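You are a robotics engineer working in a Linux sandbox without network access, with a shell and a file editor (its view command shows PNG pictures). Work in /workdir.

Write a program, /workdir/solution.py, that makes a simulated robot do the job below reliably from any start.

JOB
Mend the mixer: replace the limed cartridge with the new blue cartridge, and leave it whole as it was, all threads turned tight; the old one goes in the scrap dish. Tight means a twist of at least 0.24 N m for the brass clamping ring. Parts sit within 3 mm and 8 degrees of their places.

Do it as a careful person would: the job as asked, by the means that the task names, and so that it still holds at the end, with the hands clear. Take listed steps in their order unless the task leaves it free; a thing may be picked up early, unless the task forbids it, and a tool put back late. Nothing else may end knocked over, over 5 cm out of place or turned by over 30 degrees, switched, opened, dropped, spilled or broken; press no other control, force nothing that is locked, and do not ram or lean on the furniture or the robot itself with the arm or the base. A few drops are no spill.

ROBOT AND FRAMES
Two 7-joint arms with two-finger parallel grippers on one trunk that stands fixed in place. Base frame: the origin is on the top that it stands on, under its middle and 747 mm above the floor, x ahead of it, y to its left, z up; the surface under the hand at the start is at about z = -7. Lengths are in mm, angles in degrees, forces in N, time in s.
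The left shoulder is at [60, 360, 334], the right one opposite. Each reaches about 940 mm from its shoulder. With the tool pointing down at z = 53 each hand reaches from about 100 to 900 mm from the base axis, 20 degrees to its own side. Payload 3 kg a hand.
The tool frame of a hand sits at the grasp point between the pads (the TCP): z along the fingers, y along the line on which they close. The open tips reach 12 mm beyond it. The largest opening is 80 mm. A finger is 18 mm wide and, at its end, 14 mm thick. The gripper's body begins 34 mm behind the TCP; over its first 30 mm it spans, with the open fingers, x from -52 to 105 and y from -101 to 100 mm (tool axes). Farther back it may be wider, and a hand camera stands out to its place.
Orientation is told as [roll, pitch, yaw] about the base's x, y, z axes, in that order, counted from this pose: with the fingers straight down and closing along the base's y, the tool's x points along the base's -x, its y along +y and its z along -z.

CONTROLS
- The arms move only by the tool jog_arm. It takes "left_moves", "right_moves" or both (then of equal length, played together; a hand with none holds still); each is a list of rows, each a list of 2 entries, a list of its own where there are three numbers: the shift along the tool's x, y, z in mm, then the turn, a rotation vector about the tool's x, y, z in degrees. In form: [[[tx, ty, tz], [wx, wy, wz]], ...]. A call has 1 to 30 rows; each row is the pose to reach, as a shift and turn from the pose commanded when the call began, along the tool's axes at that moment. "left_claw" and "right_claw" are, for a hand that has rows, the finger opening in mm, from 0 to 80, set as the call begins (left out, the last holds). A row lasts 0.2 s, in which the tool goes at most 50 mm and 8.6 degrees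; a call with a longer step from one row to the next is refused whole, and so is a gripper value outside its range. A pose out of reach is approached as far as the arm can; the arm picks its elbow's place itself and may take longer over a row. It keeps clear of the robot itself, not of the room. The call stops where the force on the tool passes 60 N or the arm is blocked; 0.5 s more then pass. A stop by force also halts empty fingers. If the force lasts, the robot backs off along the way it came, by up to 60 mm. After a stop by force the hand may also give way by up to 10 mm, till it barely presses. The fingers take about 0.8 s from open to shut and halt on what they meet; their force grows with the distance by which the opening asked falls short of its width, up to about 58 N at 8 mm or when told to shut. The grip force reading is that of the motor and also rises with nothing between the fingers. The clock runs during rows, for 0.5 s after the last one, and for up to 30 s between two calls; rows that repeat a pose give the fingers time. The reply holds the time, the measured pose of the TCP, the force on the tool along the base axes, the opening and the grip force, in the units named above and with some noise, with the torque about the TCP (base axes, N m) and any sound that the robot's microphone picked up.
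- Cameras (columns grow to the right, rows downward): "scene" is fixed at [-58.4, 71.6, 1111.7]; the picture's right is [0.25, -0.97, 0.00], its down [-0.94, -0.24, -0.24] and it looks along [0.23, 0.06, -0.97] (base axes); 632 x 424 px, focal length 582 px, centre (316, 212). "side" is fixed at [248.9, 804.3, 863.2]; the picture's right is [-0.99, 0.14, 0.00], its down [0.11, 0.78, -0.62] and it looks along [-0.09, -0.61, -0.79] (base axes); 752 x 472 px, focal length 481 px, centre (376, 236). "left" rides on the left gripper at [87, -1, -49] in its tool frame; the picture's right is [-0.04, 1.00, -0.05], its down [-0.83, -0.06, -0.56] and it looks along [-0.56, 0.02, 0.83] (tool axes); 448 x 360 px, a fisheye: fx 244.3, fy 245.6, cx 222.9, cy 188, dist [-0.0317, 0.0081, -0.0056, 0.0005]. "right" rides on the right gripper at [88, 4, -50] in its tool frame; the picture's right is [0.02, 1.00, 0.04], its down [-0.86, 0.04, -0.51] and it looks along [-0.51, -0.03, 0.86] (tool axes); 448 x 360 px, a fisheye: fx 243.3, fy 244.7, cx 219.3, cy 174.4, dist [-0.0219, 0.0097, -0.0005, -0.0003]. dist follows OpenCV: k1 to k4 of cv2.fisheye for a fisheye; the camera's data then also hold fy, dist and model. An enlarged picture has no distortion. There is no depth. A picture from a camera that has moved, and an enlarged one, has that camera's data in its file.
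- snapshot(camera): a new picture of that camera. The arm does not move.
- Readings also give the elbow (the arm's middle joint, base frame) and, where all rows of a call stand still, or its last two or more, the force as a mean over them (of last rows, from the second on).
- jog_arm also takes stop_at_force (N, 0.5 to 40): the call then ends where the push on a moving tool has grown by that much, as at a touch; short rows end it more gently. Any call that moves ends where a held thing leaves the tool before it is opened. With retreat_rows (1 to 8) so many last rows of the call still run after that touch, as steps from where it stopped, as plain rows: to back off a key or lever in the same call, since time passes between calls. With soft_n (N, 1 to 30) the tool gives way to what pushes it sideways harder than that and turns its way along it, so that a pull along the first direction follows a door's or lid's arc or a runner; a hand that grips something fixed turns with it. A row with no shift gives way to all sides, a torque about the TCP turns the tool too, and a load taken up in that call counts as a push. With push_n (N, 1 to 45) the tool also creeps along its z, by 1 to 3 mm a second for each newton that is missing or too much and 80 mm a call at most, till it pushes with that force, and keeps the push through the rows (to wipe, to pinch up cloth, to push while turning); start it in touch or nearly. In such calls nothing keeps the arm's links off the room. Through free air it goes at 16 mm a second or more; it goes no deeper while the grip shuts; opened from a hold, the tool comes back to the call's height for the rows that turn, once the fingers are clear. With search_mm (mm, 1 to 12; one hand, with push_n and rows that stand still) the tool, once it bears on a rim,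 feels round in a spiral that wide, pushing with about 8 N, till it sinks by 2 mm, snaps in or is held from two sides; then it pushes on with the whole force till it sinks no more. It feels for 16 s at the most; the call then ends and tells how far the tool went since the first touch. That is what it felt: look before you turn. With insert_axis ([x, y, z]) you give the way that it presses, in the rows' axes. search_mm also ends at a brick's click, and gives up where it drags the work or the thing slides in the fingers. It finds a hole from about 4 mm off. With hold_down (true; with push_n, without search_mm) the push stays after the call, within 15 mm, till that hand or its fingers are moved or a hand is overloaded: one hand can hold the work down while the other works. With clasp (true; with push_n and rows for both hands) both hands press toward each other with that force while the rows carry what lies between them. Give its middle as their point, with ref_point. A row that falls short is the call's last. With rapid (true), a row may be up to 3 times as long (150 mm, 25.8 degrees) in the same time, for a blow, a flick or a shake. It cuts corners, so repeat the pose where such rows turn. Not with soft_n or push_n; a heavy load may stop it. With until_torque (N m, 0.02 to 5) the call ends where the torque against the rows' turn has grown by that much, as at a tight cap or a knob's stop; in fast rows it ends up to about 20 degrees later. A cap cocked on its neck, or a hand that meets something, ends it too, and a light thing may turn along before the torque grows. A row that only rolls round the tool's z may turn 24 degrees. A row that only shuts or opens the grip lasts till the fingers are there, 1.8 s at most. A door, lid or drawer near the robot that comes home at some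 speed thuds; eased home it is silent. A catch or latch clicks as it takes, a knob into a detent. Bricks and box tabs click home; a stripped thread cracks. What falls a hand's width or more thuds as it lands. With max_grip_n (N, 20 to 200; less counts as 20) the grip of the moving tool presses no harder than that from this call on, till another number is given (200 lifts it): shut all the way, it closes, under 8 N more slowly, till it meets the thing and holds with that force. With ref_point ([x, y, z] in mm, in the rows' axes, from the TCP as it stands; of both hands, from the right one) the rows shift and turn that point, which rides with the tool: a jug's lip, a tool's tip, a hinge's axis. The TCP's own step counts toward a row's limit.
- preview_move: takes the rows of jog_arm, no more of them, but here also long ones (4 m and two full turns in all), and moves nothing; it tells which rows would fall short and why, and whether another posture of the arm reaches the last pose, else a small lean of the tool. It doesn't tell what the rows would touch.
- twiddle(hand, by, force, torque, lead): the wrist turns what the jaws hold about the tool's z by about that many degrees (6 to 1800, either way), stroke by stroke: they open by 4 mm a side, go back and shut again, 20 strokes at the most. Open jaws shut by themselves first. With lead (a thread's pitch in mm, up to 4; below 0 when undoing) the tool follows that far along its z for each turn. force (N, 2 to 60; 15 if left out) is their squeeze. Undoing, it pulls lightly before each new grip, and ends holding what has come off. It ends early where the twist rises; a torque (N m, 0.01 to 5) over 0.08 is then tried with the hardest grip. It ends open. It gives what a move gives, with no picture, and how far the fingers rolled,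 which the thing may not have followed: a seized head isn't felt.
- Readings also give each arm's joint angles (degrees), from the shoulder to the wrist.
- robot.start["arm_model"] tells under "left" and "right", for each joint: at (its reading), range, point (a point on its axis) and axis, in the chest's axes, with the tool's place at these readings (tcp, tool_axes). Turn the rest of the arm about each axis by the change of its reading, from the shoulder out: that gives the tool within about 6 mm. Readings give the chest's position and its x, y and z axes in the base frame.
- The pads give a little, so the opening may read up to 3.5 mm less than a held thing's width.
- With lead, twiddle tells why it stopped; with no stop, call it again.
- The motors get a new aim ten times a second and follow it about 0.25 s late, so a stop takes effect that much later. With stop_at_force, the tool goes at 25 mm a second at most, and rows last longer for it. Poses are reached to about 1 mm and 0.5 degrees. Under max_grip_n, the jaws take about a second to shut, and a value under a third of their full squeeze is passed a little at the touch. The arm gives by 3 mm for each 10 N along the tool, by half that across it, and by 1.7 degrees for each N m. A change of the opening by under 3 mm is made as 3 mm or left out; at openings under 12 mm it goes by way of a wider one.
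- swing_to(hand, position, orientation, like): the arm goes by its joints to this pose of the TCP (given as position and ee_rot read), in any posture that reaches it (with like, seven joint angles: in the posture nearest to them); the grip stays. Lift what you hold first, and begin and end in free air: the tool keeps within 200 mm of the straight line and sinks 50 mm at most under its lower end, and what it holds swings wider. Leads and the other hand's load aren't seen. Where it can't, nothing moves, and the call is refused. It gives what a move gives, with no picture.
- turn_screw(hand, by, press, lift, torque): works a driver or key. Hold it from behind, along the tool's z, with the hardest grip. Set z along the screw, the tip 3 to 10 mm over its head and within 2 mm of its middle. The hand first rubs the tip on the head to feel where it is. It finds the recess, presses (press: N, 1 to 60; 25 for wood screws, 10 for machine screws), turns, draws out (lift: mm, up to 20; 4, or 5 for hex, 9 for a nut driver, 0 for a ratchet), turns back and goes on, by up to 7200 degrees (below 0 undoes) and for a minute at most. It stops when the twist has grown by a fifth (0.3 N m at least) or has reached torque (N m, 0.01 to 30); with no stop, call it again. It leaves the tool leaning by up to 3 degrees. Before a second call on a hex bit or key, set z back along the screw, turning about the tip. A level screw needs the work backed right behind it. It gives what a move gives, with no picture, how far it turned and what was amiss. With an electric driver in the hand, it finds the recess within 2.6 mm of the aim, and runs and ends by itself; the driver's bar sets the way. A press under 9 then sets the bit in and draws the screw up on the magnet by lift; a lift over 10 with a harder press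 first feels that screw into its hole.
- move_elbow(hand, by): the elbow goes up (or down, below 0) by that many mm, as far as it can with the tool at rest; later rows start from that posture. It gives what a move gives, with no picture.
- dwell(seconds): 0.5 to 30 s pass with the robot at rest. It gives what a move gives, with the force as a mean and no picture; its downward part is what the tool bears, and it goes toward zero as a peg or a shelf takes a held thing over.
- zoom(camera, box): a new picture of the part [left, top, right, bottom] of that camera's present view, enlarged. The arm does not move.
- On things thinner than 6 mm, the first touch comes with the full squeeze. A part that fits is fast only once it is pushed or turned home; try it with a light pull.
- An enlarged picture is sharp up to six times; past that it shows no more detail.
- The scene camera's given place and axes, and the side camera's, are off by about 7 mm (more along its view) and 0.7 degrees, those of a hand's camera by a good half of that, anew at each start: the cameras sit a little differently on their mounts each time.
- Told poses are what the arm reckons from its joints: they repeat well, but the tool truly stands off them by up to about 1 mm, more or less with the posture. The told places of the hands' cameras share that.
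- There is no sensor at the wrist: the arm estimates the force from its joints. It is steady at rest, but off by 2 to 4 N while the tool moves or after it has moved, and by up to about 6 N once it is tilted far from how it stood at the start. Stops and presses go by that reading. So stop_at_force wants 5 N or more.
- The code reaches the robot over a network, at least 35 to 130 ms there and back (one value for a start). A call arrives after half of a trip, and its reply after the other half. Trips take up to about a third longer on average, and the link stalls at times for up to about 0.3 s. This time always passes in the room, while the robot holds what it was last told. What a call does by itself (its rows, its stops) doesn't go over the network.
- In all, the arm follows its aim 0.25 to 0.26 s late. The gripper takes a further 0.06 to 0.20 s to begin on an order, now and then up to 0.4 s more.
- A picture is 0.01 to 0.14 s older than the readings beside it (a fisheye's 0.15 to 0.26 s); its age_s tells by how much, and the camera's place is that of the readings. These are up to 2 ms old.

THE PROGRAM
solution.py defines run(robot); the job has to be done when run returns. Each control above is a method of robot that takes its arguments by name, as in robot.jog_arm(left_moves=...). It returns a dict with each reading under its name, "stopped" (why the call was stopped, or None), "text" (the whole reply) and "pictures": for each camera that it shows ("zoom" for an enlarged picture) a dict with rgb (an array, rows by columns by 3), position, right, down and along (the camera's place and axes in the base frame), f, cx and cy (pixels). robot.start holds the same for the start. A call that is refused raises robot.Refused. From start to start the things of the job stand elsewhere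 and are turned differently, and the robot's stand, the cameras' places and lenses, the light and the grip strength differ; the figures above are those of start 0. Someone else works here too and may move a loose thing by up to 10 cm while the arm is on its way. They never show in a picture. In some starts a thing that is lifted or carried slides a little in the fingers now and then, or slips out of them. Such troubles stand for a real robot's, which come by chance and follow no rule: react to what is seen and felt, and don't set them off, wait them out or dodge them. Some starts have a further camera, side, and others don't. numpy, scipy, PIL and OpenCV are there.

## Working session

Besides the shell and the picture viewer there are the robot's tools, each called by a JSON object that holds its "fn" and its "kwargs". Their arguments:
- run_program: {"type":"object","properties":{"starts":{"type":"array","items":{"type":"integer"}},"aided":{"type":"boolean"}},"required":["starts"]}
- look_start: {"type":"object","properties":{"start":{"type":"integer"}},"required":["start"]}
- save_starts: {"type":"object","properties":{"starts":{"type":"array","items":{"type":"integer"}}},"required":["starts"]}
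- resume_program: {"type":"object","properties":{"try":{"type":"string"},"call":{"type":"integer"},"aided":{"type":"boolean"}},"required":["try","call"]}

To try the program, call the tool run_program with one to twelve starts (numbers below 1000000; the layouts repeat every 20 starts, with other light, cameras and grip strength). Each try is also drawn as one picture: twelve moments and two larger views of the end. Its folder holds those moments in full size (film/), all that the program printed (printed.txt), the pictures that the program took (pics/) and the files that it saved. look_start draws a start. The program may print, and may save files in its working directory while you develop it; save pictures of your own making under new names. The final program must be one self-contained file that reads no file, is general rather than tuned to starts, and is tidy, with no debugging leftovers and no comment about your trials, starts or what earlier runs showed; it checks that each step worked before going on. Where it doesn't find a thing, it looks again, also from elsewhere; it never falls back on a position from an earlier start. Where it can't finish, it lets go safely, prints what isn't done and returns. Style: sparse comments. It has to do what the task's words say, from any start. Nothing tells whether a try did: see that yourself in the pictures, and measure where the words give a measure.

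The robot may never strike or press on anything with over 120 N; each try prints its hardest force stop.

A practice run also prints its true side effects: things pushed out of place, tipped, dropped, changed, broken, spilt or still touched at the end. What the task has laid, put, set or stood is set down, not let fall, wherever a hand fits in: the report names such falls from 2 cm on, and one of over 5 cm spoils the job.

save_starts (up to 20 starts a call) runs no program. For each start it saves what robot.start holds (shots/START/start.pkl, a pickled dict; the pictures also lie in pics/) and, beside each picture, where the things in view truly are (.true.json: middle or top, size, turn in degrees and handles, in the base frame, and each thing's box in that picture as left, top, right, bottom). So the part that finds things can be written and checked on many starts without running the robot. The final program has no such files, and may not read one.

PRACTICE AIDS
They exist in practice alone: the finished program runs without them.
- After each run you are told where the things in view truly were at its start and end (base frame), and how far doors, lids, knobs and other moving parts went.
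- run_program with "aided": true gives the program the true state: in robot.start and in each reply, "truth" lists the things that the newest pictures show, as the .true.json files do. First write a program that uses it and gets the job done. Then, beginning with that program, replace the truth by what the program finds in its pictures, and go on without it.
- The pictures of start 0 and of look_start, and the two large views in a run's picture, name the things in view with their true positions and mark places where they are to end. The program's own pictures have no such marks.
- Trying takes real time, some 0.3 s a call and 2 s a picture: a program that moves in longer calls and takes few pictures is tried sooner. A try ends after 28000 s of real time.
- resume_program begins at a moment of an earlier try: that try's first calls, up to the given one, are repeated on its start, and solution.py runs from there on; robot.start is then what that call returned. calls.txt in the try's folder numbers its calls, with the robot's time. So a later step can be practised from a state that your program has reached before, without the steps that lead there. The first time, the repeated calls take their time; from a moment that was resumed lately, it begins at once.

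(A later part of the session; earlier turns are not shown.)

```bash
cd /workdir && cat src/c_marks.py src/d_shapes.py
```

```text
# The red and the blue mark on the lever's cap: distance from the axis, half width, half length.
MARK = (3.62, 2.64, 4.2)


def mark_shapes(offsets, handle, scale, soft):
    across, along = offsets @ toward(handle - 90) / scale, offsets @ toward(handle) / scale

    def band(t, half):
        return 0.5 - 0.5 * np.tanh((np.abs(t) - half) / soft)

    return [band(across - sign * MARK[0], MARK[1]) * band(along, MARK[2]) for sign in (1, -1)]


def warmth(rgb):
    return (rgb[..., 0] - rgb[..., 2]) / (rgb.sum(-1) + 40.0)


def find_marks(view, centre, half, scale=1.0):
    """Best match of the cap's marks at the height of centre: score, place, the handle's heading."""
    points = grid(centre, half + 11, 1.0)
    rgb, seen = view.sample(points, view.smoothed(centre, 0.4))
    image = (warmth(rgb) * seen).astype(np.float32)
    spread = np.sqrt(np.maximum(cv2.blur(image ** 2, (23, 23)) - cv2.blur(image, (23, 23)) ** 2, 0) + 0.012 ** 2)
    best = (0.0, centre, 0.0)
    for handle in range(0, 360, 15):
        red, blue = mark_shapes(grid(np.zeros(3), 11, 1.0), handle, scale, 1.0)
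        pattern = ((red - blue) / (red - blue).std() / red.size).astype(np.float32)
        match = (cv2.filter2D(image, -1, pattern) / spread)[11:-11, 11:-11]
        row, column = np.unravel_index(match.argmax(), match.shape)
        if match[row, column] > best[0]:
            best = (float(match[row, column]), points[row + 11, column + 11], float(handle))
    return best


def fit_marks(view, centre, handle, scale):
    """Middles of the red and the blue mark, at the height of centre."""
    points = grid(centre, 11, 0.25)
    rgb = view.sample(points, view.smoothed(centre, 0.25))[0]
    tint = (rgb[..., 0] - rgb[..., 2]).ravel()
    offsets = (points - centre).reshape(-1, 3)

    def misfit(x):
        red, blue = mark_shapes(offsets - [x[0], x[1], 0], x[2], x[3], 0.5)
        basis = np.column_stack([red, blue, np.ones_like(red), offsets[:, :2]])
        return basis @ np.linalg.lstsq(basis, tint, rcond=None)[0] - tint

    x = least_squares(misfit, [0, 0, handle, scale], x_scale=[1, 1, 10, 0.1], max_nfev=25).x
    across = MARK[0] * x[3] * toward(x[2] - 90)
    return centre + [x[0], x[1], 0] + np.array([across, -across])


def solve_mount(told, sightings, cap, handle, height_error=20.0):
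    """Adjust the camera's mount to views of the marks: mount, cap, handle, scale, and each view's misfit."""
    def mount_of(x):
        return told[0] + x[:3], turn(x[3:6]) @ told[1]

    def misfit(x):
        across = MARK[0] * x[10] * toward(x[9] - 90)
        marks = x[6:9] + np.array([across, -across])
        errors = [(view.mounted(mount_of(x)).project(marks) - uv) / view.pixels_per_mm(cap) for view, uv in sightings]
        return np.r_[np.ravel(errors) / 0.2, x[:3] / 4.0, x[3:6] / 0.4, (x[6:9] - cap) / [20, 20, height_error]]

    fit = least_squares(misfit, np.r_[np.zeros(6), cap, handle, 1.0])
    errors = 0.2 * np.abs(fit.fun[:-9]).reshape(-1, 4).max(1)
    return mount_of(fit.x), fit.x[6:9], fit.x[9], fit.x[10], errors


Fit = namedtuple('Fit', 'foot axes support')


class Shape:
    """A turned part. Its outer profile, its bore and the circles that show as edges are (radius, height) from
    the foot up; straight edges are (x, y, z) of both ends and the radius of their rounding."""

    def __init__(self, profile, bore, rims, lines=()):
        self.profile, self.bore, self.rims, self.lines = (np.array(a, float) for a in (profile, bore, rims, lines))
        self.radius, self.height = self.profile.max(0)

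    def scaled(self, scale):
        return Shape(*(a * scale for a in (self.profile, self.bore, self.rims, self.lines)))

    def plain(self):
        return Shape(self.profile, self.bore, self.rims)

    def lowest(self, axes):
        """Height of the lowest point over the foot."""
        return (self.profile @ [-length(axes[:2, 2]), axes[2, 2]]).min()

    def turned_edges(self, eye_r, eye_h):
        """Points and normals of the rims and of the silhouette, for an eye in the x-z plane."""
        def circle(r, h, faces=None):
            angle = np.linspace(0, 2 * np.pi, int(14 + 1.6 * r), endpoint=False)
            if faces is not None:
                facing = [out * (eye_r * np.cos(angle) - r) + up * (eye_h - h) for up, out in faces]
                angle = angle[facing[0] * facing[1] < 0]
            radial = np.column_stack([np.cos(angle), np.sin(angle), 0 * angle])
            points = r * radial + h * UP
            return points, unit(np.cross(np.cross(UP, radial), [eye_r, 0, eye_h] - points))

        slopes = unit(np.diff(self.profile, axis=0)) * [-1, 1]
        for r, h in self.rims:
            yield circle(r, h)
        for k, (r, h) in enumerate(self.profile[1:-1]):
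            if length(self.rims - (r, h)).min() > 1:
                yield circle(r, h, slopes[k:k + 2])
        for a, b, (up, out) in zip(self.profile, self.profile[1:], slopes):
            cos = (out * a[0] - up * (eye_h - a[1])) / (out * eye_r + 1e-9)
            if abs(cos) < 1:
                r, h = spaced(a, b).T
                for sin in np.sqrt(1 - cos ** 2) * np.array([1, -1]):
                    yield np.column_stack([r * cos, r * sin, h]), np.tile([out * cos, out * sin, up], (len(r), 1))

    def outline(self, foot, axes, eye):
        """Points on the edges that are seen from eye, and the direction across the edge at each."""
        eye = (eye - foot) @ axes
        to_eye = turn(-heading(eye) * UP)
        edges = [(p @ to_eye, n @ to_eye) for p, n in self.turned_edges(length(eye[:2]), eye[2])]
        for line in self.lines:
            points = spaced(line[:3], line[3:6])
            normal = unit(np.cross(line[3:6] - line[:3], eye - line[:3]))
            normal *= np.copysign(1, normal[:2] @ points.mean(0)[:2])
            edges.append((points + line[6] * normal, np.tile(normal, (len(points), 1))))
        points, normals = map(np.vstack, zip(*edges))
        rays = points[:, None] + unit(eye - points)[:, None] * np.geomspace(1, 110, 30)[:, None]
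        r, h = length(rays[..., :2]), rays[..., 2]
        wall, bore = (np.interp(h, side[:, 1], side[:, 0], left=0, right=0) for side in (self.profile, self.bore))
        seen = ((r > wall - 0.25) | (r < bore + 0.25)).all(1)
        return foot + points[seen] @ axes.T, normals[seen] @ axes.T


def spaced(a, b):
    count = int(np.ceil(length(b - a) / 2.5))
    return a + (np.arange(count)[:, None] + 0.5) / count * (b - a)


def rectangle(x0, x1, y0, y1, z, rounding=0.0):
    corners = [(x0, y0, z), (x1, y0, z), (x1, y1, z), (x0, y1, z)]
    return [(*a, *b, rounding) for a, b in zip(corners, corners[1:] + corners)]


LEVER = Shape([(20.1, 0), (20.1, 23.6), (19.3, 25.3), (18.3, 26.3), (17, 26.6)], [(4.8, 0), (4.8, 18)],
              [(4.8, 0), (20.1, 0), (20.1, 18.6)],
              rectangle(22, 83.5, -5.4, 5.4, 24.1, 3)[:3]
              + rectangle(-4.2, 4.2, 1, 6.25, 26.8) + rectangle(-4.2, 4.2, -6.25, -1, 26.8))
SHROUD = Shape([(25.3, 0), (25.3, 12), (24.8, 16.3), (22.6, 20), (19, 23), (15, 24.2), (11.2, 24.5)],
               [(22.2, 0), (22.2, 20.4), (11.2, 20.5), (11.2, 24.5)], [(22.2, 0), (25.3, 0), (11.2, 20.5), (11.2, 24.5)])
RING = Shape([(21.4, 0), (21.4, 13.3)], [(17.8, 0), (17.8, 9.6), (9.8, 9.7), (9.8, 13.3)],
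             [(17.8, 0), (21.4, 0), (21.3, 13.3), (9.8, 9.7), (9.8, 13.3)])
CARTRIDGE = Shape([(12.9, 0), (12.9, 37.2), (9.1, 37.3), (9.1, 47), (4.6, 47.1), (4.6, 75.3), (3.7, 76.5)], [(0, 0)],
                  [(12.9, 1), (12.9, 6.2), (12.9, 37.2), (9.1, 47), (4.6, 47.2), (3.7, 76.5)])


def edge_maps(view, point, slack):
    """For eight directions, how clear an edge lies across that direction within slack mm of each pixel."""
    scale = view.pixels_per_mm(point)
    image = np.sqrt(view.smoothed(point, 0.3))
    gain = max(0.3 * scale, 0.8) / 8
    gx, gy = (cv2.Sobel(image, cv2.CV_32F, *order) * gain for order in ((1, 0), (0, 1)))
    slope = np.array([length(gx * np.cos(a) + gy * np.sin(a)) for a in np.arange(8) * np.pi / 8], np.float32)
    edge = np.maximum(slope - 1.5 * np.roll(slope, 4, 0), 0)
    edge /= edge + 0.2
    size = max(1, round(slack * scale))
    disc = cv2.getStructuringElement(cv2.MORPH_ELLIPSE, (size | 1, size | 1))
    near = np.array([cv2.GaussianBlur(cv2.dilate(e, disc), (0, 0), size / 3) for e in edge])
    return near - 0.5 * np.array([cv2.blur(e, (6 * size + 9, 6 * size + 9)) for e in near])


def match(view, maps, shape, feet, axes):
    """How well the picture's edges bear out the shape at each of some feet that lie near each other."""
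    middle = feet.mean(0)
    points, normals = shape.outline(middle, axes, view.eye)
    along = view.project(points + 0.1 * np.cross(normals, unit(points - view.eye))) - view.project(points)
    bins = np.round(np.arctan2(along[:, 0], -along[:, 1]) * 8 / np.pi).astype(int) % 8
    uv = view.project(points + (feet - middle)[:, None])
    seen = view.inside(uv)
    u, v = np.moveaxis(np.round(uv * seen[..., None]).astype(int), -1, 0)
    return (maps[bins, v, u] * seen).mean(1)


def nearest_edges(view, image, points, normals, span):
    """For each point of an outline, how far along its normal the picture has an edge, and how clear that is."""
    ticks = np.linspace(-1.5 * span, 1.5 * span, 41)
    lines = points[:, None] + normals[:, None] * ticks[:, None]
    gap = normals[:, None] * max(0.35, 1.2 / view.pixels_per_mm(points[0]))
    aside = 0.6 * np.cross(normals, unit(points - view.eye))[:, None]
    step = length(sum(sign * view.sample(lines + k * aside + sign * gap, image)[0] for k in (-1, 0, 1) for sign in (1, -1))) / 3
    peak = np.pad((step[:, 1:-1] > step[:, 2:]) & (step[:, 1:-1] >= step[:, :-2]), ((0, 0), (1, 1)))
    clear = peak * step ** 2 / (step ** 2 + 0.3 ** 2 + 0.15 * step.max(1, keepdims=True) ** 2)
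    best = (clear * np.exp(-0.5 * (ticks / span) ** 2)).argmax(1)
    return ticks[best], clear[np.arange(len(best)), best]


def refine(views, shape, foot, axes, shifts, tilts, floor=-np.inf):
    """Pulls the outline onto the pictures' edges; shifts and tilts are the likely errors of the pose, as vectors."""
    shifts, tilts = np.reshape(shifts, (-1, 3)), np.radians(np.reshape(tilts, (-1, 3)))
    images = [np.sqrt(view.smoothed(foot, 0.2)) for view in views]
    x = np.zeros(len(shifts) + len(tilts))
    for span in np.geomspace(3.0, 1.0, 6):
        middle, found = foot + axes[:, 2] * shape.height / 2, []
        for view, image in zip(views, images):
            points, normals = shape.outline(foot, axes, view.eye)
            seen = view.inside(view.project(points)) & ~view.behind_hand(points) & (points[:, 2] > floor)
            points, normals = points[seen], normals[seen]
            if len(points) >= 12:
                rates = np.hstack([normals @ shifts.T, np.cross(points - middle, normals) @ tilts.T])
                found.append((rates, *nearest_edges(view, image, points, normals, span)))
        if not found:
            return Fit(foot, axes, 0.0)
        jacobian, offset, weight = map(np.concatenate, zip(*found))
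        change = np.zeros(len(x))
        for _ in range(4):
            trust = 6.0 * weight / (1 + ((offset - jacobian @ change) / (0.35 * span)) ** 2) ** 2
            change = np.linalg.solve(jacobian.T * trust @ jacobian + np.eye(len(x)), jacobian.T @ (trust * offset) - x)
        x += change
        axes = turn(np.degrees(change[len(shifts):] @ tilts)) @ axes
        foot = middle + change[:len(shifts)] @ shifts - axes[:, 2] * shape.height / 2
    return Fit(foot, axes, float(np.mean(weight * np.exp(-0.5 * ((offset - jacobian @ change) / 0.3) ** 2))))


def best_places(views, maps, shape, candidates, count):
    """The likeliest poses among candidates, each a set of feet with axes."""
    poses = []
    for feet, axes in candidates:
        if len(feet):
            scores = sum(match(view, edges, shape, feet, axes) for view, edges in zip(views, maps))
            poses.append((scores.max(), feet[scores.argmax()], axes))
    return [pose[1:] for pose in sorted(poses, key=lambda pose: -pose[0])[:count]]


def find_shape(views, shape, place, level, floor):
    """The best fit of a shape near a place; standing on the table is tried first."""
    spins = [turn(angle * UP) for angle in range(0, 360, 6 if len(shape.lines) else 360)]
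    maps = [edge_maps(view, place, 4) for view in views]
    standing = Fit(place, np.eye(3), 0.0)
    if place[2] < level + 70:
        feet = grid(at_height(place, level), 30, 3).reshape(-1, 3)
        (foot, axes), = best_places(views, maps, shape, [(feet, spin) for spin in spins], 1)
        standing = refine(views, shape, foot, axes, np.diag([5, 5, 0.5]), 5 * UP)
        flipped = refine(views, shape, standing.foot + shape.height * UP, axes * [1, -1, -1], np.diag([5, 5, 0.5]), 5 * UP)
        if standing.support > max(0.45, flipped.support):
            return standing
    middles = np.vstack([grid(at_height(place, z), 32, 4).reshape(-1, 3)
                         for z in np.arange(max(level + 6, place[2] - 32), place[2] + 25, 4)])
    candidates, fits = [], []
    for tilt in range(0, 181, 18):
        for bearing in np.linspace(0, 360, 1 + int(23 * np.sin(np.radians(tilt))), endpoint=False):
            axes = turn(tilt * toward(bearing))
            feet = middles - axes[:, 2] * shape.height / 2
            gap = feet[:, 2] + shape.lowest(axes) - level
            candidates.append((feet[(gap > -3) & ((gap < 28) | (place[2] > level + 70))], axes))
    for foot, axes in best_places(views, maps, shape.plain(), candidates, 10):
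        foot, axes, _ = refine(views, shape.plain(), foot, axes, 5 * np.eye(3), 10 * np.eye(3), floor)
        (foot, axes), = best_places(views, maps, shape, [(foot[None], axes @ spin) for spin in spins], 1)
        fits.append(refine(views, shape, foot, axes, 5 * np.eye(3), 10 * np.eye(3), floor))
    best = max(fits, key=lambda fit: fit.support)
    return best if best.support > standing.support + 0.06 else standing


def find_held(view, shape, foot, axes):
    """The fit of a part between the fingers, and how far its outline is from where it should be."""
    p, R = view.tool
    shifts, tilts = R.T * [[1.0], [0.5], [1.0]], R.T * [[0.3], [2.0], [2.0]]
    slides = grid(np.zeros(3), 10, 2).reshape(-1, 3)[:, [0, 2, 1]] @ R.T
    tips = [turn(angle * R[:, 1]) for angle in range(-24, 25, 4)]
    guesses = best_places([view], [edge_maps(view, p, 2)], shape, [(p + tip @ (foot - p) + slides, tip @ axes) for tip in tips], 3)
    best = refine([view], shape, foot, axes, shifts, tilts)
    for guess in guesses:
        fit = refine([view], shape, *guess, shifts, tilts)
        if fit.support > best.support + 0.07:
            best = fit
    points, normals = shape.plain().outline(foot, axes, view.eye)
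    moved = ((best.foot + (points - foot) @ axes @ best.axes.T - points) * normals).sum(1)
    slide = np.sqrt(np.mean(moved ** 2)) if best.support > 0.33 else 0.0
    dbg('  hold', round(shape.radius), (best.foot + best.axes @ axes.T @ (p - foot) - p) @ R, rotvec_of(best.axes @ axes.T) @ R, round(best.support, 2), round(slide, 1))
    return best, slide
```

```bash
cd /workdir && cat src/e_bench.py src/f_scene.py
```

```text
def tints(view, points, blur):
    """Red and blue against green, as logarithms, and which of the points are in sight."""
    rgb, seen = view.sample(points, view.smoothed(points.mean((0, 1)), blur))
    logs = np.log(rgb + 5.0)
    return logs[..., ::2] - logs[..., 1:2], seen & ~view.behind_hand(points)


def wood_tint(view, level):
    tint, seen = tints(view, grid((320, -30, level), 230, 6), 2)
    return np.median(tint[seen], 0)


def find_blue(views, level):
    """Places of small blue things on the table, the likeliest first."""
    points = grid((300, 0, level + 25), 420, 3)
    votes, counts = 0.0, 0.5
    for view in views:
        tint, seen = tints(view, points, 2)
        blue = np.maximum(tint[..., 1] - tint[..., 0], 0).astype(np.float32)
        spot = cv2.morphologyEx(cv2.blur(blue, (7, 7)), cv2.MORPH_TOPHAT, np.ones((17, 17)))
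        votes, counts = votes + cv2.blur(spot, (3, 3)) * seen, counts + seen
    return peaks(votes / counts, points, level)


def find_changes(before, after, level, known):
    """Places away from the known ones where the table has changed, the likeliest first."""
    points = grid((300, 0, level + 14), 420, 3)
    changes = []
    for pair in zip(before, after):
        plans = [view.sample(points, np.log(view.smoothed(points[0, 0], 1) + 15)) for view in pair]
        change = plans[1][0] - plans[0][0]
        change = length(change - cv2.blur(change, (41, 41)))
        changes.append(cv2.blur(change * plans[1][1] * ~pair[1].behind_hand(points), (9, 9)))
    votes = np.median(changes, 0) + 0.3 * np.max(changes, 0)
    for place in known:
        votes[length((points - place)[..., :2]) < 34] = 0
    return peaks(votes, points, level)


def peaks(votes, points, level):
    places = []
    while len(places) < 6 and votes.max() > 0.1:
        places.append(at_height(points[np.unravel_index(votes.argmax(), votes.shape)], level))
        votes = votes * (length((points - places[-1])[..., :2]) > 45)
    return places


def find_dish(view, level):
    """Middle of the red dish, or None."""
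    points = grid((300, 0, level + 18), 450, 3)
    tint, seen = tints(view, points, 2)
    redness = seen * (tint[..., 0] - wood_tint(view, level)[0])
    for least in (0.3, 0.2, 0.45):
        red = cv2.morphologyEx((redness > least).astype(np.uint8), cv2.MORPH_OPEN, np.ones((3, 3)))
        for contour in cv2.findContours(red, cv2.RETR_EXTERNAL, cv2.CHAIN_APPROX_SIMPLE)[0]:
            middle, sides, _ = cv2.minAreaRect(contour)
            short, long = 3 * np.sort(sides)
            if 82 < short < 120 and 110 < long < 155 and 9 * cv2.contourArea(contour) > 0.75 * short * long:
                return at_height(points[0, 0, :2] + 3 * np.array(middle), level)
    return None


def find_lug(views, foot, axes, scale):
    """Angle of a cartridge's white lug about its axis, from axes' x, and how clearly it shows."""
    angles = np.radians(np.arange(360.0))[:, None]
    radial = np.cos(angles) * axes[:, 0] + np.sin(angles) * axes[:, 1]
    aside = np.cross(axes[:, 2], radial)
    total, weights = 0.0, 0.05
    for view in views:
        white = np.log(view.smoothed(foot, 0.3).min(-1) + 20)

        def patch(out, across):
            spots = [foot + scale * (r * radial + a * aside + h * axes[:, 2]) for r in out for a in across for h in (31, 33, 35)]
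            return view.sample(np.stack(spots, 1), white)[0].mean(1)

        contrast = patch((14, 15.3), (-1.8, -0.9, 0, 0.9, 1.8)) - patch((13.5,), (-4.5, -3.5, 3.5, 4.5))
        facing = np.maximum(radial @ unit(view.eye - foot), 0) ** 2
        total, weights = total + facing * contrast, weights + facing
    score = total / weights
    near = wrap(np.arange(360.0) - score.argmax())
    crest = np.maximum(score - 0.6 * score.max(), 0) * (np.abs(near) < 15) + 1e-9
    return score.argmax() + crest @ near / crest.sum(), score.max()


class Bench:
    """Where the table top is bare."""
    CELL = 5.0

    def __init__(self, views, level):
        self.points = grid((300, 0, level), 500, self.CELL)
        bare = 0
        for view in views:
            tint, seen = tints(view, self.points, 3)
            wood = wood_tint(view, level)
            depth = np.clip(tint @ wood / (wood @ wood + 1e-9), 1, 1.6)
            bare = bare + (seen & (length(tint - depth[..., None] * wood) < 0.125))
        taken = cv2.morphologyEx((bare < 2).astype(np.uint8), cv2.MORPH_OPEN, np.ones((3, 3)))
        self.taken = cv2.morphologyEx(taken, cv2.MORPH_CLOSE, np.ones((5, 5))) > 0

    def distance_to(self, cells):
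        return self.CELL * cv2.distanceTransform((~cells).astype(np.uint8), cv2.DIST_L2, 5)

    def distance_from(self, place):
        return length((self.points - place)[..., :2])

    def forget(self, place, radius):
        self.taken &= self.distance_from(place) > radius

    def occupy(self, place, radius):
        self.taken |= self.distance_from(place) < radius

    def tall(self):
        """Wide things ahead of the robot, such as the leaflet."""
        wide = cv2.morphologyEx(self.taken.astype(np.uint8), cv2.MORPH_OPEN, np.ones((13, 13)))
        return self.taken & (cv2.dilate(wide, np.ones((9, 9))) > 0) & (self.points[..., 0] > 230)

    def obstacles(self):
        edges = (self.tall() & (self.distance_to(~self.tall()) < 20))[::3, ::3]
        points = self.points[::3, ::3]
        return np.vstack([points[self.taken[::3, ::3]] + 20 * UP] + [points[edges] + z * UP for z in range(50, 300, 60)])

@dataclass(eq=False)
class Part:
    """A part of the mixer. Its axes: x to the handle or lug, z from the foot up."""
    name: str
    shape: Shape
    seat: np.ndarray
    grip: float
    width: float
    foot: np.ndarray
    axes: np.ndarray
    fitted: bool = True

    @property
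    def middle(self):
        return self.foot + self.axes[:, 2] * self.shape.height / 2

    @property
    def tilt(self):
        return length(swing(UP, self.axes[:, 2]))

    @property
    def fallen(self):
        return self.tilt > 45

    @property
    def slender(self):
        return self.shape.height > 2 * self.shape.radius

    def surface(self):
        local = [r * toward(a) + h * UP for r, h in self.shape.profile for a in range(0, 360, 60)]
        local += [point for line in self.shape.lines[:3] for point in spaced(line[:3], line[3:6])[::5]]
        return self.foot + np.array(local) @ self.axes.T


# The tool's pose in a part's frame, and the part's width there.
Hold = namedtuple('Hold', 'p R width')


def upright(front):
    return turn(front * UP)


def tool_pose(hold, foot, axes):
    return foot + axes @ hold.p, axes @ hold.R


def box_distance(points, low, high):
    return length(np.maximum(0, np.maximum(np.array(low) - points, points - high))).min()


def column(foot, radius, height):
    return [foot + radius * toward(a) + z * UP for a in range(0, 360, 30) for z in np.arange(height, 0, -25)]


class Scene:
    """What is known of the mixer, its parts and the table."""
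    # Heights over the table in the whole mixer, at scale 1.
    CAP, STEM_TOP, NECK_TOP = 168.0, 159.5, 118.5
    LUG_DEPTH = 7.0

    def __init__(self, cap, front, scale, arms):
        self.front, self.scale = front, scale
        self.level = cap[2] - self.CAP * scale
        self.base = at_height(cap, self.level)
        self.bench = self.dish = None

        def part(name, shape, seat, grip, width):
            seat = self.over_base(seat)
            return Part(name, shape.scaled(scale), seat, grip, width * scale, seat, upright(front))

        deepest = self.STEM_TOP * scale - PALM + 2
        self.lever = part('lever', LEVER, 141, 16 * scale, 40.2)
        self.shroud = part('shroud', SHROUD, 109, max(deepest - 109 * scale, TIPS + 4.5), 49.5)
        self.ring = part('ring', RING, 111, max(deepest - 111 * scale, TIPS + 4.5), 42.2)
        self.old = part('limed cartridge', CARTRIDGE, 83, 46 * scale + TIPS + 3, 9.1)
        self.new = part('blue cartridge', CARTRIDGE, 83, 46 * scale + TIPS + 3, 9.1)
        self.new.fitted = False
        self.parts = [self.lever, self.shroud, self.ring, self.old, self.new]
        spout = [self.over_base(100) + scale * out * toward(front) for out in range(40, 130, 20)]
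        self.fixtures = np.vstack([spout, column(self.base, 25 * scale, 110 * scale), self.plate()])
        self.own_body = np.vstack([column(np.zeros(3), 30, 600), column(np.zeros(3), 62, 115),
                                   *(column(arm.shoulder, 70, 400) for arm in arms)])

    def over_base(self, height):
        return self.base + height * self.scale * UP

    def plate(self):
        corners = [(x, y, 0) for x in range(-45, 46, 15) for y in range(-66, 67, 22)]
        return self.over_base(22) + self.scale * np.array(corners) @ upright(self.front).T

    def on_mixer(self, place):
        return length((place - self.base)[:2]) < 28 and place[2] > self.level + 70

    def obstacles(self, but=None):
        parts = [part.surface() for part in self.parts if part is not but]
        return np.vstack([self.fixtures, self.bench.obstacles(), column(self.dish, 58, 22), *parts])

    def clearance(self, arm, p, R, opening, obstacles):
        """The least distance from hand and wrist to the obstacle points; the fingers need half of it."""
        local, inner, outer = (obstacles - p) @ R, opening / 2, opening / 2 + 22
        body = [((-40, -101, -200), (40, 101, -PALM)), ((-52, -35, -110), (108, 35, -44))]
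        fingers = [((-10, inner, -PALM), (10, outer, TIPS)), ((-10, -outer, -PALM), (10, -inner, TIPS))]
        wrist = p - WRIST * R[:, 2] + 88 * unit(np.cross(np.cross(R[:, 2], (arm.shoulder - p) * [1, 1, 0]), R[:, 2]))
        forearm = wrist + 85 * toward(heading(wrist - arm.shoulder) + 90)
        return min(*(length(obstacles - joint).min() - 55 for joint in (wrist, forearm)), wrist[2] - self.level - 70,
                   *(box_distance(local, *box) for box in body), *(2 * box_distance(local, *box) for box in fingers))

    def strain(self, arm, p, R, opening, obstacles):
        """How unfit a pose of the hand is: near to things, to the table, to the wrist's limits or to those of reach."""
        if self.on_mixer(p):
            obstacles = obstacles[length((obstacles - self.base)[:, :2]) > 135]
        headroom = p[2] + (HAND_CORNERS @ R[2]).min() - self.level
        room = headroom > 3 and self.clearance(arm, p, R, opening, obstacles)
        if room < 2:
            return np.inf
        reach = length((p - WRIST * R[:, 2] - arm.shoulder)[:2])
        own_room = self.clearance(arm, p, R, opening, self.own_body)
        return (max(0, 25 - room) ** 2 / 4 + 2 * max(0, 12 - headroom) + 1.5 * max(0, 20 - own_room)
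                + max(0, abs(arm.polar(p, R)[3]) - 110) + max(0, 300 - reach, reach - 700) / 2)

    def free_spot(self, part, arm):
        """A place on the bare table with room for the hand, near the mixer."""
        bench = self.bench
        reach = bench.distance_from(arm.shoulder)
        lacks = [50 - bench.distance_to(bench.taken), 170 - bench.distance_to(bench.tall()), 340 - reach, reach - 660,
                 250 - bench.points[..., 0]]
        things = [(self.base, 165), (self.dish, 135)]
        things += [(other.foot, 135 if other.slender else 95) for other in self.parts if other is not part]
        if part is self.lever:
            things += [(place - 70 * toward(self.front), gap - 25) for place, gap in things]
        else:
            things.append((self.lever.foot + 70 * self.lever.axes[:, 0], 90))
        lacks += [gap - bench.distance_from(place) for place, gap in things]
        cost = bench.distance_from(self.base) + 8 * np.maximum(lacks, 0).sum(0)
        obstacles = self.obstacles(part)
        for spot in bench.points.reshape(-1, 3)[np.argsort(cost, axis=None)[:4000:4]]:
            if any(self.strain(arm, spot + part.grip * UP, down(self.front + yaw), 75, obstacles) < 30 for yaw in (0, 180)):
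                return spot
        raise Trouble('there is no free place on the table')
```

```bash
cd /workdir && cat src/g_eyes.py src/z_dev.py
```

```text
class Eyes:
    """Moves the hand about and finds things with its camera."""

    def __init__(self, robot):
        self.robot = robot
        self.arm, self.helper = Arm(robot, 'right'), Arm(robot, 'left')
        self.scene = self.first_views = None
        self.held = self.hold = None

    @staticmethod
    def park(arm):
        arm.go(np.array([400.0, 450.0 * arm.side, 480.0]), down(0), over=460)

    def travel(self, p, R, claw=None, within=3.0):
        """Moves the hand, high enough to pass over everything on the way."""
        arm, scene, obstacles = self.arm, self.scene, self.scene.obstacles(self.held)
        obstacles = obstacles[obstacles[:, 2] < 310]

        def blocked(q, Q):
            if self.held:
                local = (obstacles - q) @ Q @ self.hold.R.T + self.hold.p
                r = self.held.shape.radius
                if box_distance(local, (-r, -r, 0), (4.5 * r if self.held is scene.lever else r, r, self.held.shape.height)) < 12:
                    return True
            return scene.clearance(arm, q, Q, max(claw or 0, arm.width), obstacles) < 15 or length(obstacles - q).min() < 35

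        over = max(p[2], arm.p[2])
        while over < 380 and any(blocked(*pose) for pose in arm.route(p, R, over, 15) if pose[0][2] > over - 1):
            over += 15
        arm.go(p, R, over, claw, 25.0 if self.held else 40.0, within)

    def overviews(self):
        """Wide pictures of the table from three places."""
        for place, yaw in (((240, -120, 430), 20), ((400, -40, 420), 10), ((300, 170, 420), 55)):
            self.arm.go(np.array(place, float), down(yaw, 22), over=400, claw=None if self.held else 80)
            yield self.arm.snapshot()

    def scene_view(self):
        return View(self.robot.snapshot(camera='scene')['pictures']['scene'])

    def survey(self):
        for arm in (self.helper, self.arm):
            self.park(arm)
        middle, fixed = np.array([270.0, 60.0, 155.0]), self.scene_view()
        found = [find_marks(View(enlarge(self.robot, 'scene', fixed, middle, 500)), middle, 260)]
        views = []
        for view in self.overviews():
            views.append(view)
            if max(score for score, *_ in found) < 0.85:
                below = at_height(view.eye, middle[2])
                found.append(find_marks(self.arm.look(below, 400), below, 220))
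        score, cap, _ = max(found, key=lambda f: f[0])
        if score < 0.7:
            raise Trouble('the mixer is not in sight')
        scene = Scene(*self.measure_mixer(cap), (self.arm, self.helper))
        self.first_views = [view.mounted(self.arm.mount) for view in views]
        dishes = [dish for view in views + [fixed] if (dish := find_dish(view, scene.level)) is not None]
        blues = [blue for blue in find_blue(views, scene.level) if length(blue - scene.base) > 45]
        if not dishes or not blues:
            raise Trouble('the scrap dish or the blue cartridge is not in sight')
        scene.bench, scene.dish, scene.new.foot = Bench(views + [fixed], scene.level), dishes[0], blues[0]
        for place, radius in ((scene.base, 115), (scene.dish, 88), (scene.new.foot, 40)):
            scene.bench.forget(place, radius)
        self.scene = scene

    def measure_mixer(self, cap):
        """Finds the cap, the handle's heading, the mixer's size and the camera's true mount from the cap's marks."""
        arm, sightings, scale = self.arm, [], 1.0
        for wrist, pitch, roll, offset in ((15, 0, 0, (0, 0, 130)), (-100, 15, 0, (10, 30, 90)), (-100, 0, 0, (0, 0, 50)),
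                                           (-45, 0, 15, (0, -30, 60)), (15, 0, -15, (-15, 25, 50)),
                                           (80, 15, 0, (0, 0, 45)), (80, 0, 0, (20, 40, 70)), (0, 0, 0, (0, 0, 45))):
            R = down(arm.mid_yaw(cap) + wrist, pitch, roll)
            if not arm.reaches((cap - R @ offset, R), over=None):
                continue
            arm.go(cap - R @ offset, R)
            half = 45 if len(sightings) < 2 else 15
            view = arm.look(cap, 2 * half + 30)
            score, place, front = find_marks(view, cap, half, scale)
            if score > 0.72:
                sightings.append((view, view.project(fit_marks(view, place, front, scale))))
                arm.mount, cap, front, scale, errors = solve_mount(arm.told_mount, sightings, place, front)
        if len(sightings) < 5 or errors.max() > 1.0:
            arm.mount = arm.told_mount
            raise Trouble("the mixer's place cannot be measured")
        arm.go(cap + (TIPS + 8) * UP, down(arm.mid_yaw(cap)), claw=0)
        if not arm.touches(cap + (TIPS - 8) * UP, arm.aim[1], 6, 1.0):
            raise Trouble("the mixer's cap cannot be felt")
        felt = at_height(cap, arm.p[2] - TIPS)
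        arm.shift(40 * UP)
        dbg('cap0', cap, round(scale, 3), 'felt', round(felt[2], 1))
        arm.mount, cap, front, scale, errors = solve_mount(arm.told_mount, sightings, felt, front, 0.2)
        dbg('cap', cap, round(front, 1), round(scale, 3), errors.max().round(2), len(sightings))
        return cap, front, scale

    def look_round(self, point, count, but):
        """Pictures of a point from several sides."""
        arm, obstacles = self.arm, self.scene.obstacles(but)
        arm.relax()
        options = []
        for bearing in range(0, 360, 30):
            sight = unit(0.62 * toward(bearing) + UP)
            screened = length(np.cross(obstacles - point, sight))[(obstacles - point) @ sight > 10].min(initial=99)
            for askew, pitch in ((0, 0), (0, 20), (40, 10), (-40, 10)):
                R = down(bearing + 180 + askew, pitch)
                p = point + 240 * sight - R @ arm.mount[0]
                cost = self.scene.strain(arm, p, R, 80, obstacles) + 2 * max(0, 35 - screened) + (abs(askew) + pitch) / 8
                options.append((cost + abs(arm.polar(p, R)[3] - arm.polar(*arm.aim)[3]) / 30, bearing, p, R))
        views, bearings, apart = [], [], 360 / count
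        for tries in range(1, 30):
            options.sort(key=lambda o: o[0] + sum(max(0, apart - abs(wrap(o[1] - b))) for b in bearings) / 1.5)
            cost, bearing, p, R = options.pop(0)
            if tries % 7 == 0:
                arm.relax()
            if cost < np.inf and arm.reaches((p, R), over=p[2]):
                self.travel(p, R, 80)
                views.append(arm.look(point, 130))
                bearings.append(bearing)
                if len(views) == count:
                    return views
        raise Trouble(f'the camera cannot be brought to {np.round(point)}')

    def likely_places(self, part):
        """Where the part was last known, then where the table differs from how it first looked."""
        scene = self.scene
        yield part.middle
        views = list(self.overviews())
        known = [other.middle for other in scene.parts if other is not part]
        if part is not scene.lever:
            known += [scene.lever.middle + out * scene.lever.axes[:, 0] for out in (40, 75)]
        places = find_blue(views, scene.level)[:2] if part is scene.new else []
        for place in (places + find_changes(self.first_views, views, scene.level, known))[:6]:
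            yield at_height(place, scene.level + 22)
        yield scene.over_base(135)

    def locate(self, part):
        """Finds a loose part, however it lies; False if its lug does not show clearly."""
        scene = self.scene
        for k, place in enumerate(self.likely_places(part)):
            views = self.look_round(place, 4 if part is scene.new else 3, part)
            floor = scene.over_base(scene.NECK_TOP)[2] if scene.on_mixer(place) and part.slender else -np.inf
            foot, axes, support = find_shape(views, part.shape, place, scene.level, floor)
            dbg('locate', part.name, foot, axes[:, 2], foot - part.foot, round(support, 2))
            middle = foot + axes[:, 2] * part.shape.height / 2
            twin = any(length(middle - other.middle) < 12 and not other.fitted for other in scene.parts if other is not part)
            if support > (0.4 if k else 0.36) and not twin:
                break
        else:
            raise Trouble(f'the {part.name} is not to be found')
        scene.bench.forget(middle, 45)
        if part is not scene.lever:
            axes = turn(swing(UP, axes[:, 2])) @ upright(heading(part.axes[:, 0] if axes[2, 2] > 0.9 else axes[:, 2]))
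        lug, contrast = find_lug(views, foot, axes, scene.scale) if part is scene.new and axes[2, 2] > 0.9 else (0, 1)
        dbg('lug', round(wrap(heading(axes[:, 0]) + lug + 90), 1), round(contrast, 2)) if lug else 0
        part.foot, part.axes = foot, axes @ upright(lug)
        return contrast > 0.28

    def locate_dish(self):
        scene = self.scene
        for view in chain([self.arm.snapshot()], self.overviews()):
            dish = find_dish(view, scene.level)
            if dish is not None:
                dbg('dish', dish, dish - scene.dish)
                scene.dish = dish
                return
        raise Trouble('the scrap dish is not to be found')


# ---------------------------------------------------------------- DEV ONLY
import pickle, sys, traceback, time
np.set_printoptions(precision=1, suppress=True, linewidth=220)
DEV = dict(views=[], truth={}, log=[], n=0, t=0)
def _who():
    f = sys._getframe(2); out = []
    while f and len(out) < 4:
        if f.f_code.co_qualname.startswith(('Job.', 'Bench.', 'Hands.', 'Eyes.', 'dev_')): out.append(f.f_code.co_name)
        f = f.f_back
    return '<'.join(out)
class Spy:
    def __init__(s, robot):
        s._r = robot; s.start = robot.start; s.Refused = robot.Refused; s._note(robot.start)
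    def _note(s, r):
        ch = []
        for t in r.get('truth', []):
            t = {k: v for k, v in t.items() if k not in ('box', 'boxes')}
            if DEV['truth'].get(t['name']) != t:
                ch.append('%s %s y%s t%s z%s' % (t['name'], t.get('centre', t.get('top')), t.get('yaw'), t.get('tilt'), t.get('foot_top_z')))
            DEV['truth'][t['name']] = t
        return ch
    def __getattr__(s, name):
        def call(**kw):
            who = _who(); DEV['n'] += 1
            try: r = getattr(s._r, name)(**kw)
            except s.Refused as e:
                DEV['log'].append(f"{DEV['n']} {who} {name} REFUSED {e}"); raise
            ch = s._note(r); line = f"{DEV['n']} {who} {name}"
            hands = [h for h in ('left', 'right') if h + '_moves' in kw or kw.get('hand') == h]
            if name == 'preview_move': line += ' ' + hands[0] + ' ' + r['text'][:150].replace('\n', ' ')
            else:
                for h in hands:
                    DEV['t'] = r['time_s']
                    o = {k: (round(v, 1) if isinstance(v, float) else v) for k, v in kw.items() if 'moves' not in k}
                    line += f" {h[0]} t{r['time_s']} {o or ''} p{r[h+'_position']} {r[h+'_ee_rot']} F{r[h+'_force']} Tz{r[h+'_wrist_torque'][2]} w{r[h+'_grip_width']}/{r[h+'_grip_force']} q{np.round(r[h+'_joint angles']).astype(int).tolist()} {(r['stopped'] or '')[:100]} {r.get('heard','')}"
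            DEV['log'].append(line)
            for c in ch: DEV['log'].append('        T ' + c)
            return r
        return call
_view_init = View.__init__
def _vi(self, picture):
    _view_init(self, picture)
    if sys._getframe(1).f_code.co_name not in ('look', '__init__'):
        DEV['views'].append((_who(), DEV['n'], dict(DEV['truth']), self.__dict__))
View.__init__ = _vi
def dbg(*a):
    (print(*a) if str(a[0]).startswith(('DONE','TROUBLE','Trace','!')) else 0); DEV['log'].append('#### ' + ' '.join(map(str, a)))
_run = globals().get('dev_run', globals().get('run'))
def run(robot):
    try: _run(Spy(robot))
    except Exception: dbg(traceback.format_exc()[-1500:])
    open('log.txt', 'w').write('\n'.join(DEV['log']) + '\n')
    pickle.dump([(w, n, t, {k: d[k] for k in ('lens', 'eye', 'axes', 'tool', 'opening')}) for w, n, t, d in DEV['views']], open('views.pkl', 'wb'))
    print('calls', DEV['n'], 'time', DEV['t'])
```

```bash
cd /workdir && cat src/h_hands.py
```

```text
class Hands(Eyes):
    """Takes, carries and sets down the parts."""

    def holds(self, part, leans):
        """Ways to grip a part across its axis, each with a cost; lean is the fingers' angle to that axis."""
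        spins, grips = (0, 180) if part.tilt > 25 else range(15, 360, 30), [(0, part.grip, part.width)]
        if part is self.scene.lever:
            spins = (90, 270) if part.fallen else (0, 180)
        if part.slender:
            grips.append((40, 18, 2 * part.shape.radius) if part.fallen else (18, part.grip + 9, part.width))
        elif part.fallen:
            grips = [(0, 1.5, part.width)]
        for spin, lean, (cost, height, width) in product(spins, leans, grips):
            hold = Hold((height + min(abs(lean), 30) / 12) * UP, down(spin + 180, lean), width)
            p, R = tool_pose(hold, part.foot, part.axes)
            tips = p[2] + TIPS * R[2, 2] - 9 * abs(R[2, 0]) - (width / 2 + 22) * abs(R[2, 1])
            rise = max(0, self.scene.level + 2 - tips)
            yield cost + abs(lean) / 3 + abs(wrap(spin)) / 40, hold._replace(p=hold.p + rise * part.axes[2])

    def plan(self, part, goals, leans=(0, 25, -25, 40, 60), worst=np.inf):
        """A hold on the part that the hand can take both here and at one of the goal poses, or None."""
        arm, scene, obstacles = self.arm, self.scene, self.scene.obstacles(part)
        options = []
        for cost, hold in self.holds(part, leans):
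            here = tool_pose(hold, part.foot, part.axes)
            cost += scene.strain(arm, *here, hold.width + 20, obstacles)
            if cost < worst:
                ends = [tool_pose(hold, *goal) for goal in goals]
                strains = [scene.strain(arm, *end, hold.width + 20, obstacles) for end in ends]
                options += [(cost + strains[k], hold, here, ends[k]) for k in np.argsort(strains)[:2]]
        arm.relax()
        for cost, hold, here, there in sorted(options, key=lambda option: option[0])[:40]:
            if cost < worst and arm.reaches(*((p - 10 * UP, R) for p, R in (here, there))):
                dbg('plan', part.name, round(cost), there[0], hold[1][:, 2])
                return hold
        return None

    def easiest(self, goals):
        """Of some poses for the held part, the one that suits the hand best."""
        arm, obstacles = self.arm, self.scene.obstacles(self.held)

        def cost(goal):
            pose = tool_pose(self.hold, *goal)
            roll = abs(arm.polar(*pose)[3] - arm.polar(*arm.aim)[3])
            return self.scene.strain(arm, pose[0] + 3 * UP, pose[1], self.hold.width + 20, obstacles) + roll / 30

        for _ in range(2):
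            for goal in sorted(goals, key=cost)[:10]:
                if cost(goal) < np.inf and arm.reaches(tool_pose(self.hold, *goal)):
                    return goal
            arm.relax()
        raise Trouble(f'the {self.held.name} cannot be brought to its place')

    def close(self, part, width, squeeze=70):
        arm = self.arm
        arm.wait(2, 0, max_grip_n=squeeze)
        if abs(arm.width - width) > 3:
            raise Trouble(f'the fingers have missed the {part.name}')
        part.foot = part.foot + (arm.p - part.foot) @ arm.R[:, 1] * arm.R[:, 1]
        self.note_hold(part)

    def note_hold(self, part):
        arm = self.arm
        self.held, self.hold = part, Hold(part.axes.T @ (arm.p - part.foot), part.axes.T @ arm.R, arm.width)

    def open(self, room=20):
        arm, width = self.arm, self.arm.width
        for _ in range(3):
            arm.wait(1, width + room)
            if arm.width > min(width + room / 2, 75):
                self.held = None
                return
        raise Trouble('the fingers do not open')

    def take(self, part, hold):
        arm = self.arm
        if hold is None:
            raise Trouble(f'the hand cannot get at the {part.name}')
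        p, R = tool_pose(hold, part.foot, part.axes)
        back = UP if part.fallen else part.axes[:, 2]
        self.travel(p + 55 * back, R, hold.width + 22)
        if not self.scene.on_mixer(part.middle):
            fit = refine([arm.look(part.middle, 100)], part.shape, part.foot, part.axes, np.diag([2, 2, 0.3]), UP)
            dbg('  still', part.name, fit.foot - part.foot, round(fit.support, 2))
            if fit.support < 0.3 or length(fit.foot - part.foot) > 2.5:
                raise Trouble(f'the {part.name} has moved')
        if arm.touches(p + 4 * back, R, 12, 5):
            raise Trouble(f'something is in the way of the {part.name}')
        arm.go(p, R, within=0.8)
        self.close(part, hold.width)

    def held_pose(self):
        axes = self.arm.R @ self.hold.R.T
        return self.arm.p - axes @ self.hold.p, axes

    def feel_hold(self):
        if abs(self.arm.width - self.hold.width) > 3 or 'left the tool' in str(self.arm.stopped):
            raise Trouble(f'the {self.held.name} has slipped from the fingers')

    def check_hold(self):
        """Looks whether the part has slid in the fingers, and allows for it; returns by how much."""
        arm, part = self.arm, self.held
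        self.feel_hold()
        part.foot, part.axes = self.held_pose()
        (foot, axes, _), slide = find_held(arm.look(part.middle, 90), part.shape, part.foot, part.axes)
        if slide > 1.15:
            part.foot, part.axes = foot, axes
            self.note_hold(part)
        return slide

    def carry(self, foot, axes, within=3.0):
        self.travel(*tool_pose(self.hold, foot, axes), within=within)
        if self.check_hold() > 1.15:
            self.arm.go(*tool_pose(self.hold, foot, axes), step=10, within=within)

    def lower(self, height, force=7.0):
        """Lowers the held part till it bears; returns how far its foot is then above that height."""
        arm, (p, R) = self.arm, self.arm.aim
        p = at_height(p, height + arm.p[2] - self.held_pose()[0][2])
        if arm.p[2] < p[2] + 12 or not arm.touches(p + 9 * UP, R, force + 3, 5):
            arm.touches(p - (4 + 0.4 * force) * UP, R, force, 1.2)
        self.feel_hold()
        return arm.p[2] - p[2]

    def let_go(self):
        part = self.held
        part.foot, part.axes = self.held_pose()
        self.open()
        if not (part.slender or part.fallen or self.scene.on_mixer(part.middle)):
            self.rub_off()
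        self.arm.shift(55 * UP)

    def rub_off(self):
        """The open hand cannot sink if the part clings to a finger; it then rubs the part off on the table."""
        arm, p, R = self.arm, self.arm.p, self.arm.R
        for depth, sway in ((3.5, 0), (4, 4), (6, 4), (8, 4), (8, 4)):
            arm.rock(p - depth * UP, R, sway)
            if arm.p[2] < p[2] - 1.6:
                return
            dbg('  clings', depth, arm.p - p)

    def set_down(self, goals):
        foot, axes = self.easiest(goals)
        self.carry(foot + 30 * UP, axes)
        short = self.lower(foot[2])
        dbg('  set', round(short, 1))
        if short > 6:
            self.scene.bench.occupy(foot, 20)
            raise Trouble(f'something is under the {self.held.name}')
        self.let_go()

    def aside(self, part, tilt=0):
        """Poses at a free place on the table."""
        scene = self.scene
        spot, lever = scene.free_spot(part, self.arm), part is scene.lever
        fronts = [scene.front] if lever and not part.fallen else range(0, 360, 30)
        tips = [turn(angle * toward(0 if lever else 90)) for angle in {tilt, -tilt}]
        return [(spot - part.shape.lowest(tip) * UP, upright(front) @ tip) for front in fronts for tip in tips]

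    def entry(self, part):
        """Where the part's foot is just clear of the mixer."""
        scene = self.scene
        return scene.over_base(scene.NECK_TOP if part.slender else scene.STEM_TOP) + 16 * UP

    def lift_clear(self):
        part = self.held
        part.fitted = False
        rise = (self.entry(part) - self.held_pose()[0])[2] if self.scene.on_mixer(part.middle) else 20
        if not self.arm.shift(rise * UP, 8):
            raise Trouble(f'the {part.name} does not come up')
        self.check_hold()

    def recover(self):
        """Sets down what is still held, notes where a lost part should be, and takes the hand clear."""
        arm, scene, part = self.arm, self.scene, self.held
        if part:
            part.foot, part.axes = self.held_pose()
            if not part.fitted and abs(arm.width - self.hold.width) < 3:
                with suppress(Trouble):
                    self.lift_clear()
                    self.set_down(self.aside(part))
                    return
                part.foot, part.axes = self.held_pose()
            if not part.fitted:
                part.foot = part.seat + 10 * UP if scene.on_mixer(part.middle) else at_height(part.middle, scene.level)
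                part.axes = upright(heading(part.axes[:, 0]))
        self.held = None
        if arm.width > 3:
            self.open()
        arm.shift(max(60, 240 - arm.p[2]) * UP * (arm.p[2] < 300), 20)
```

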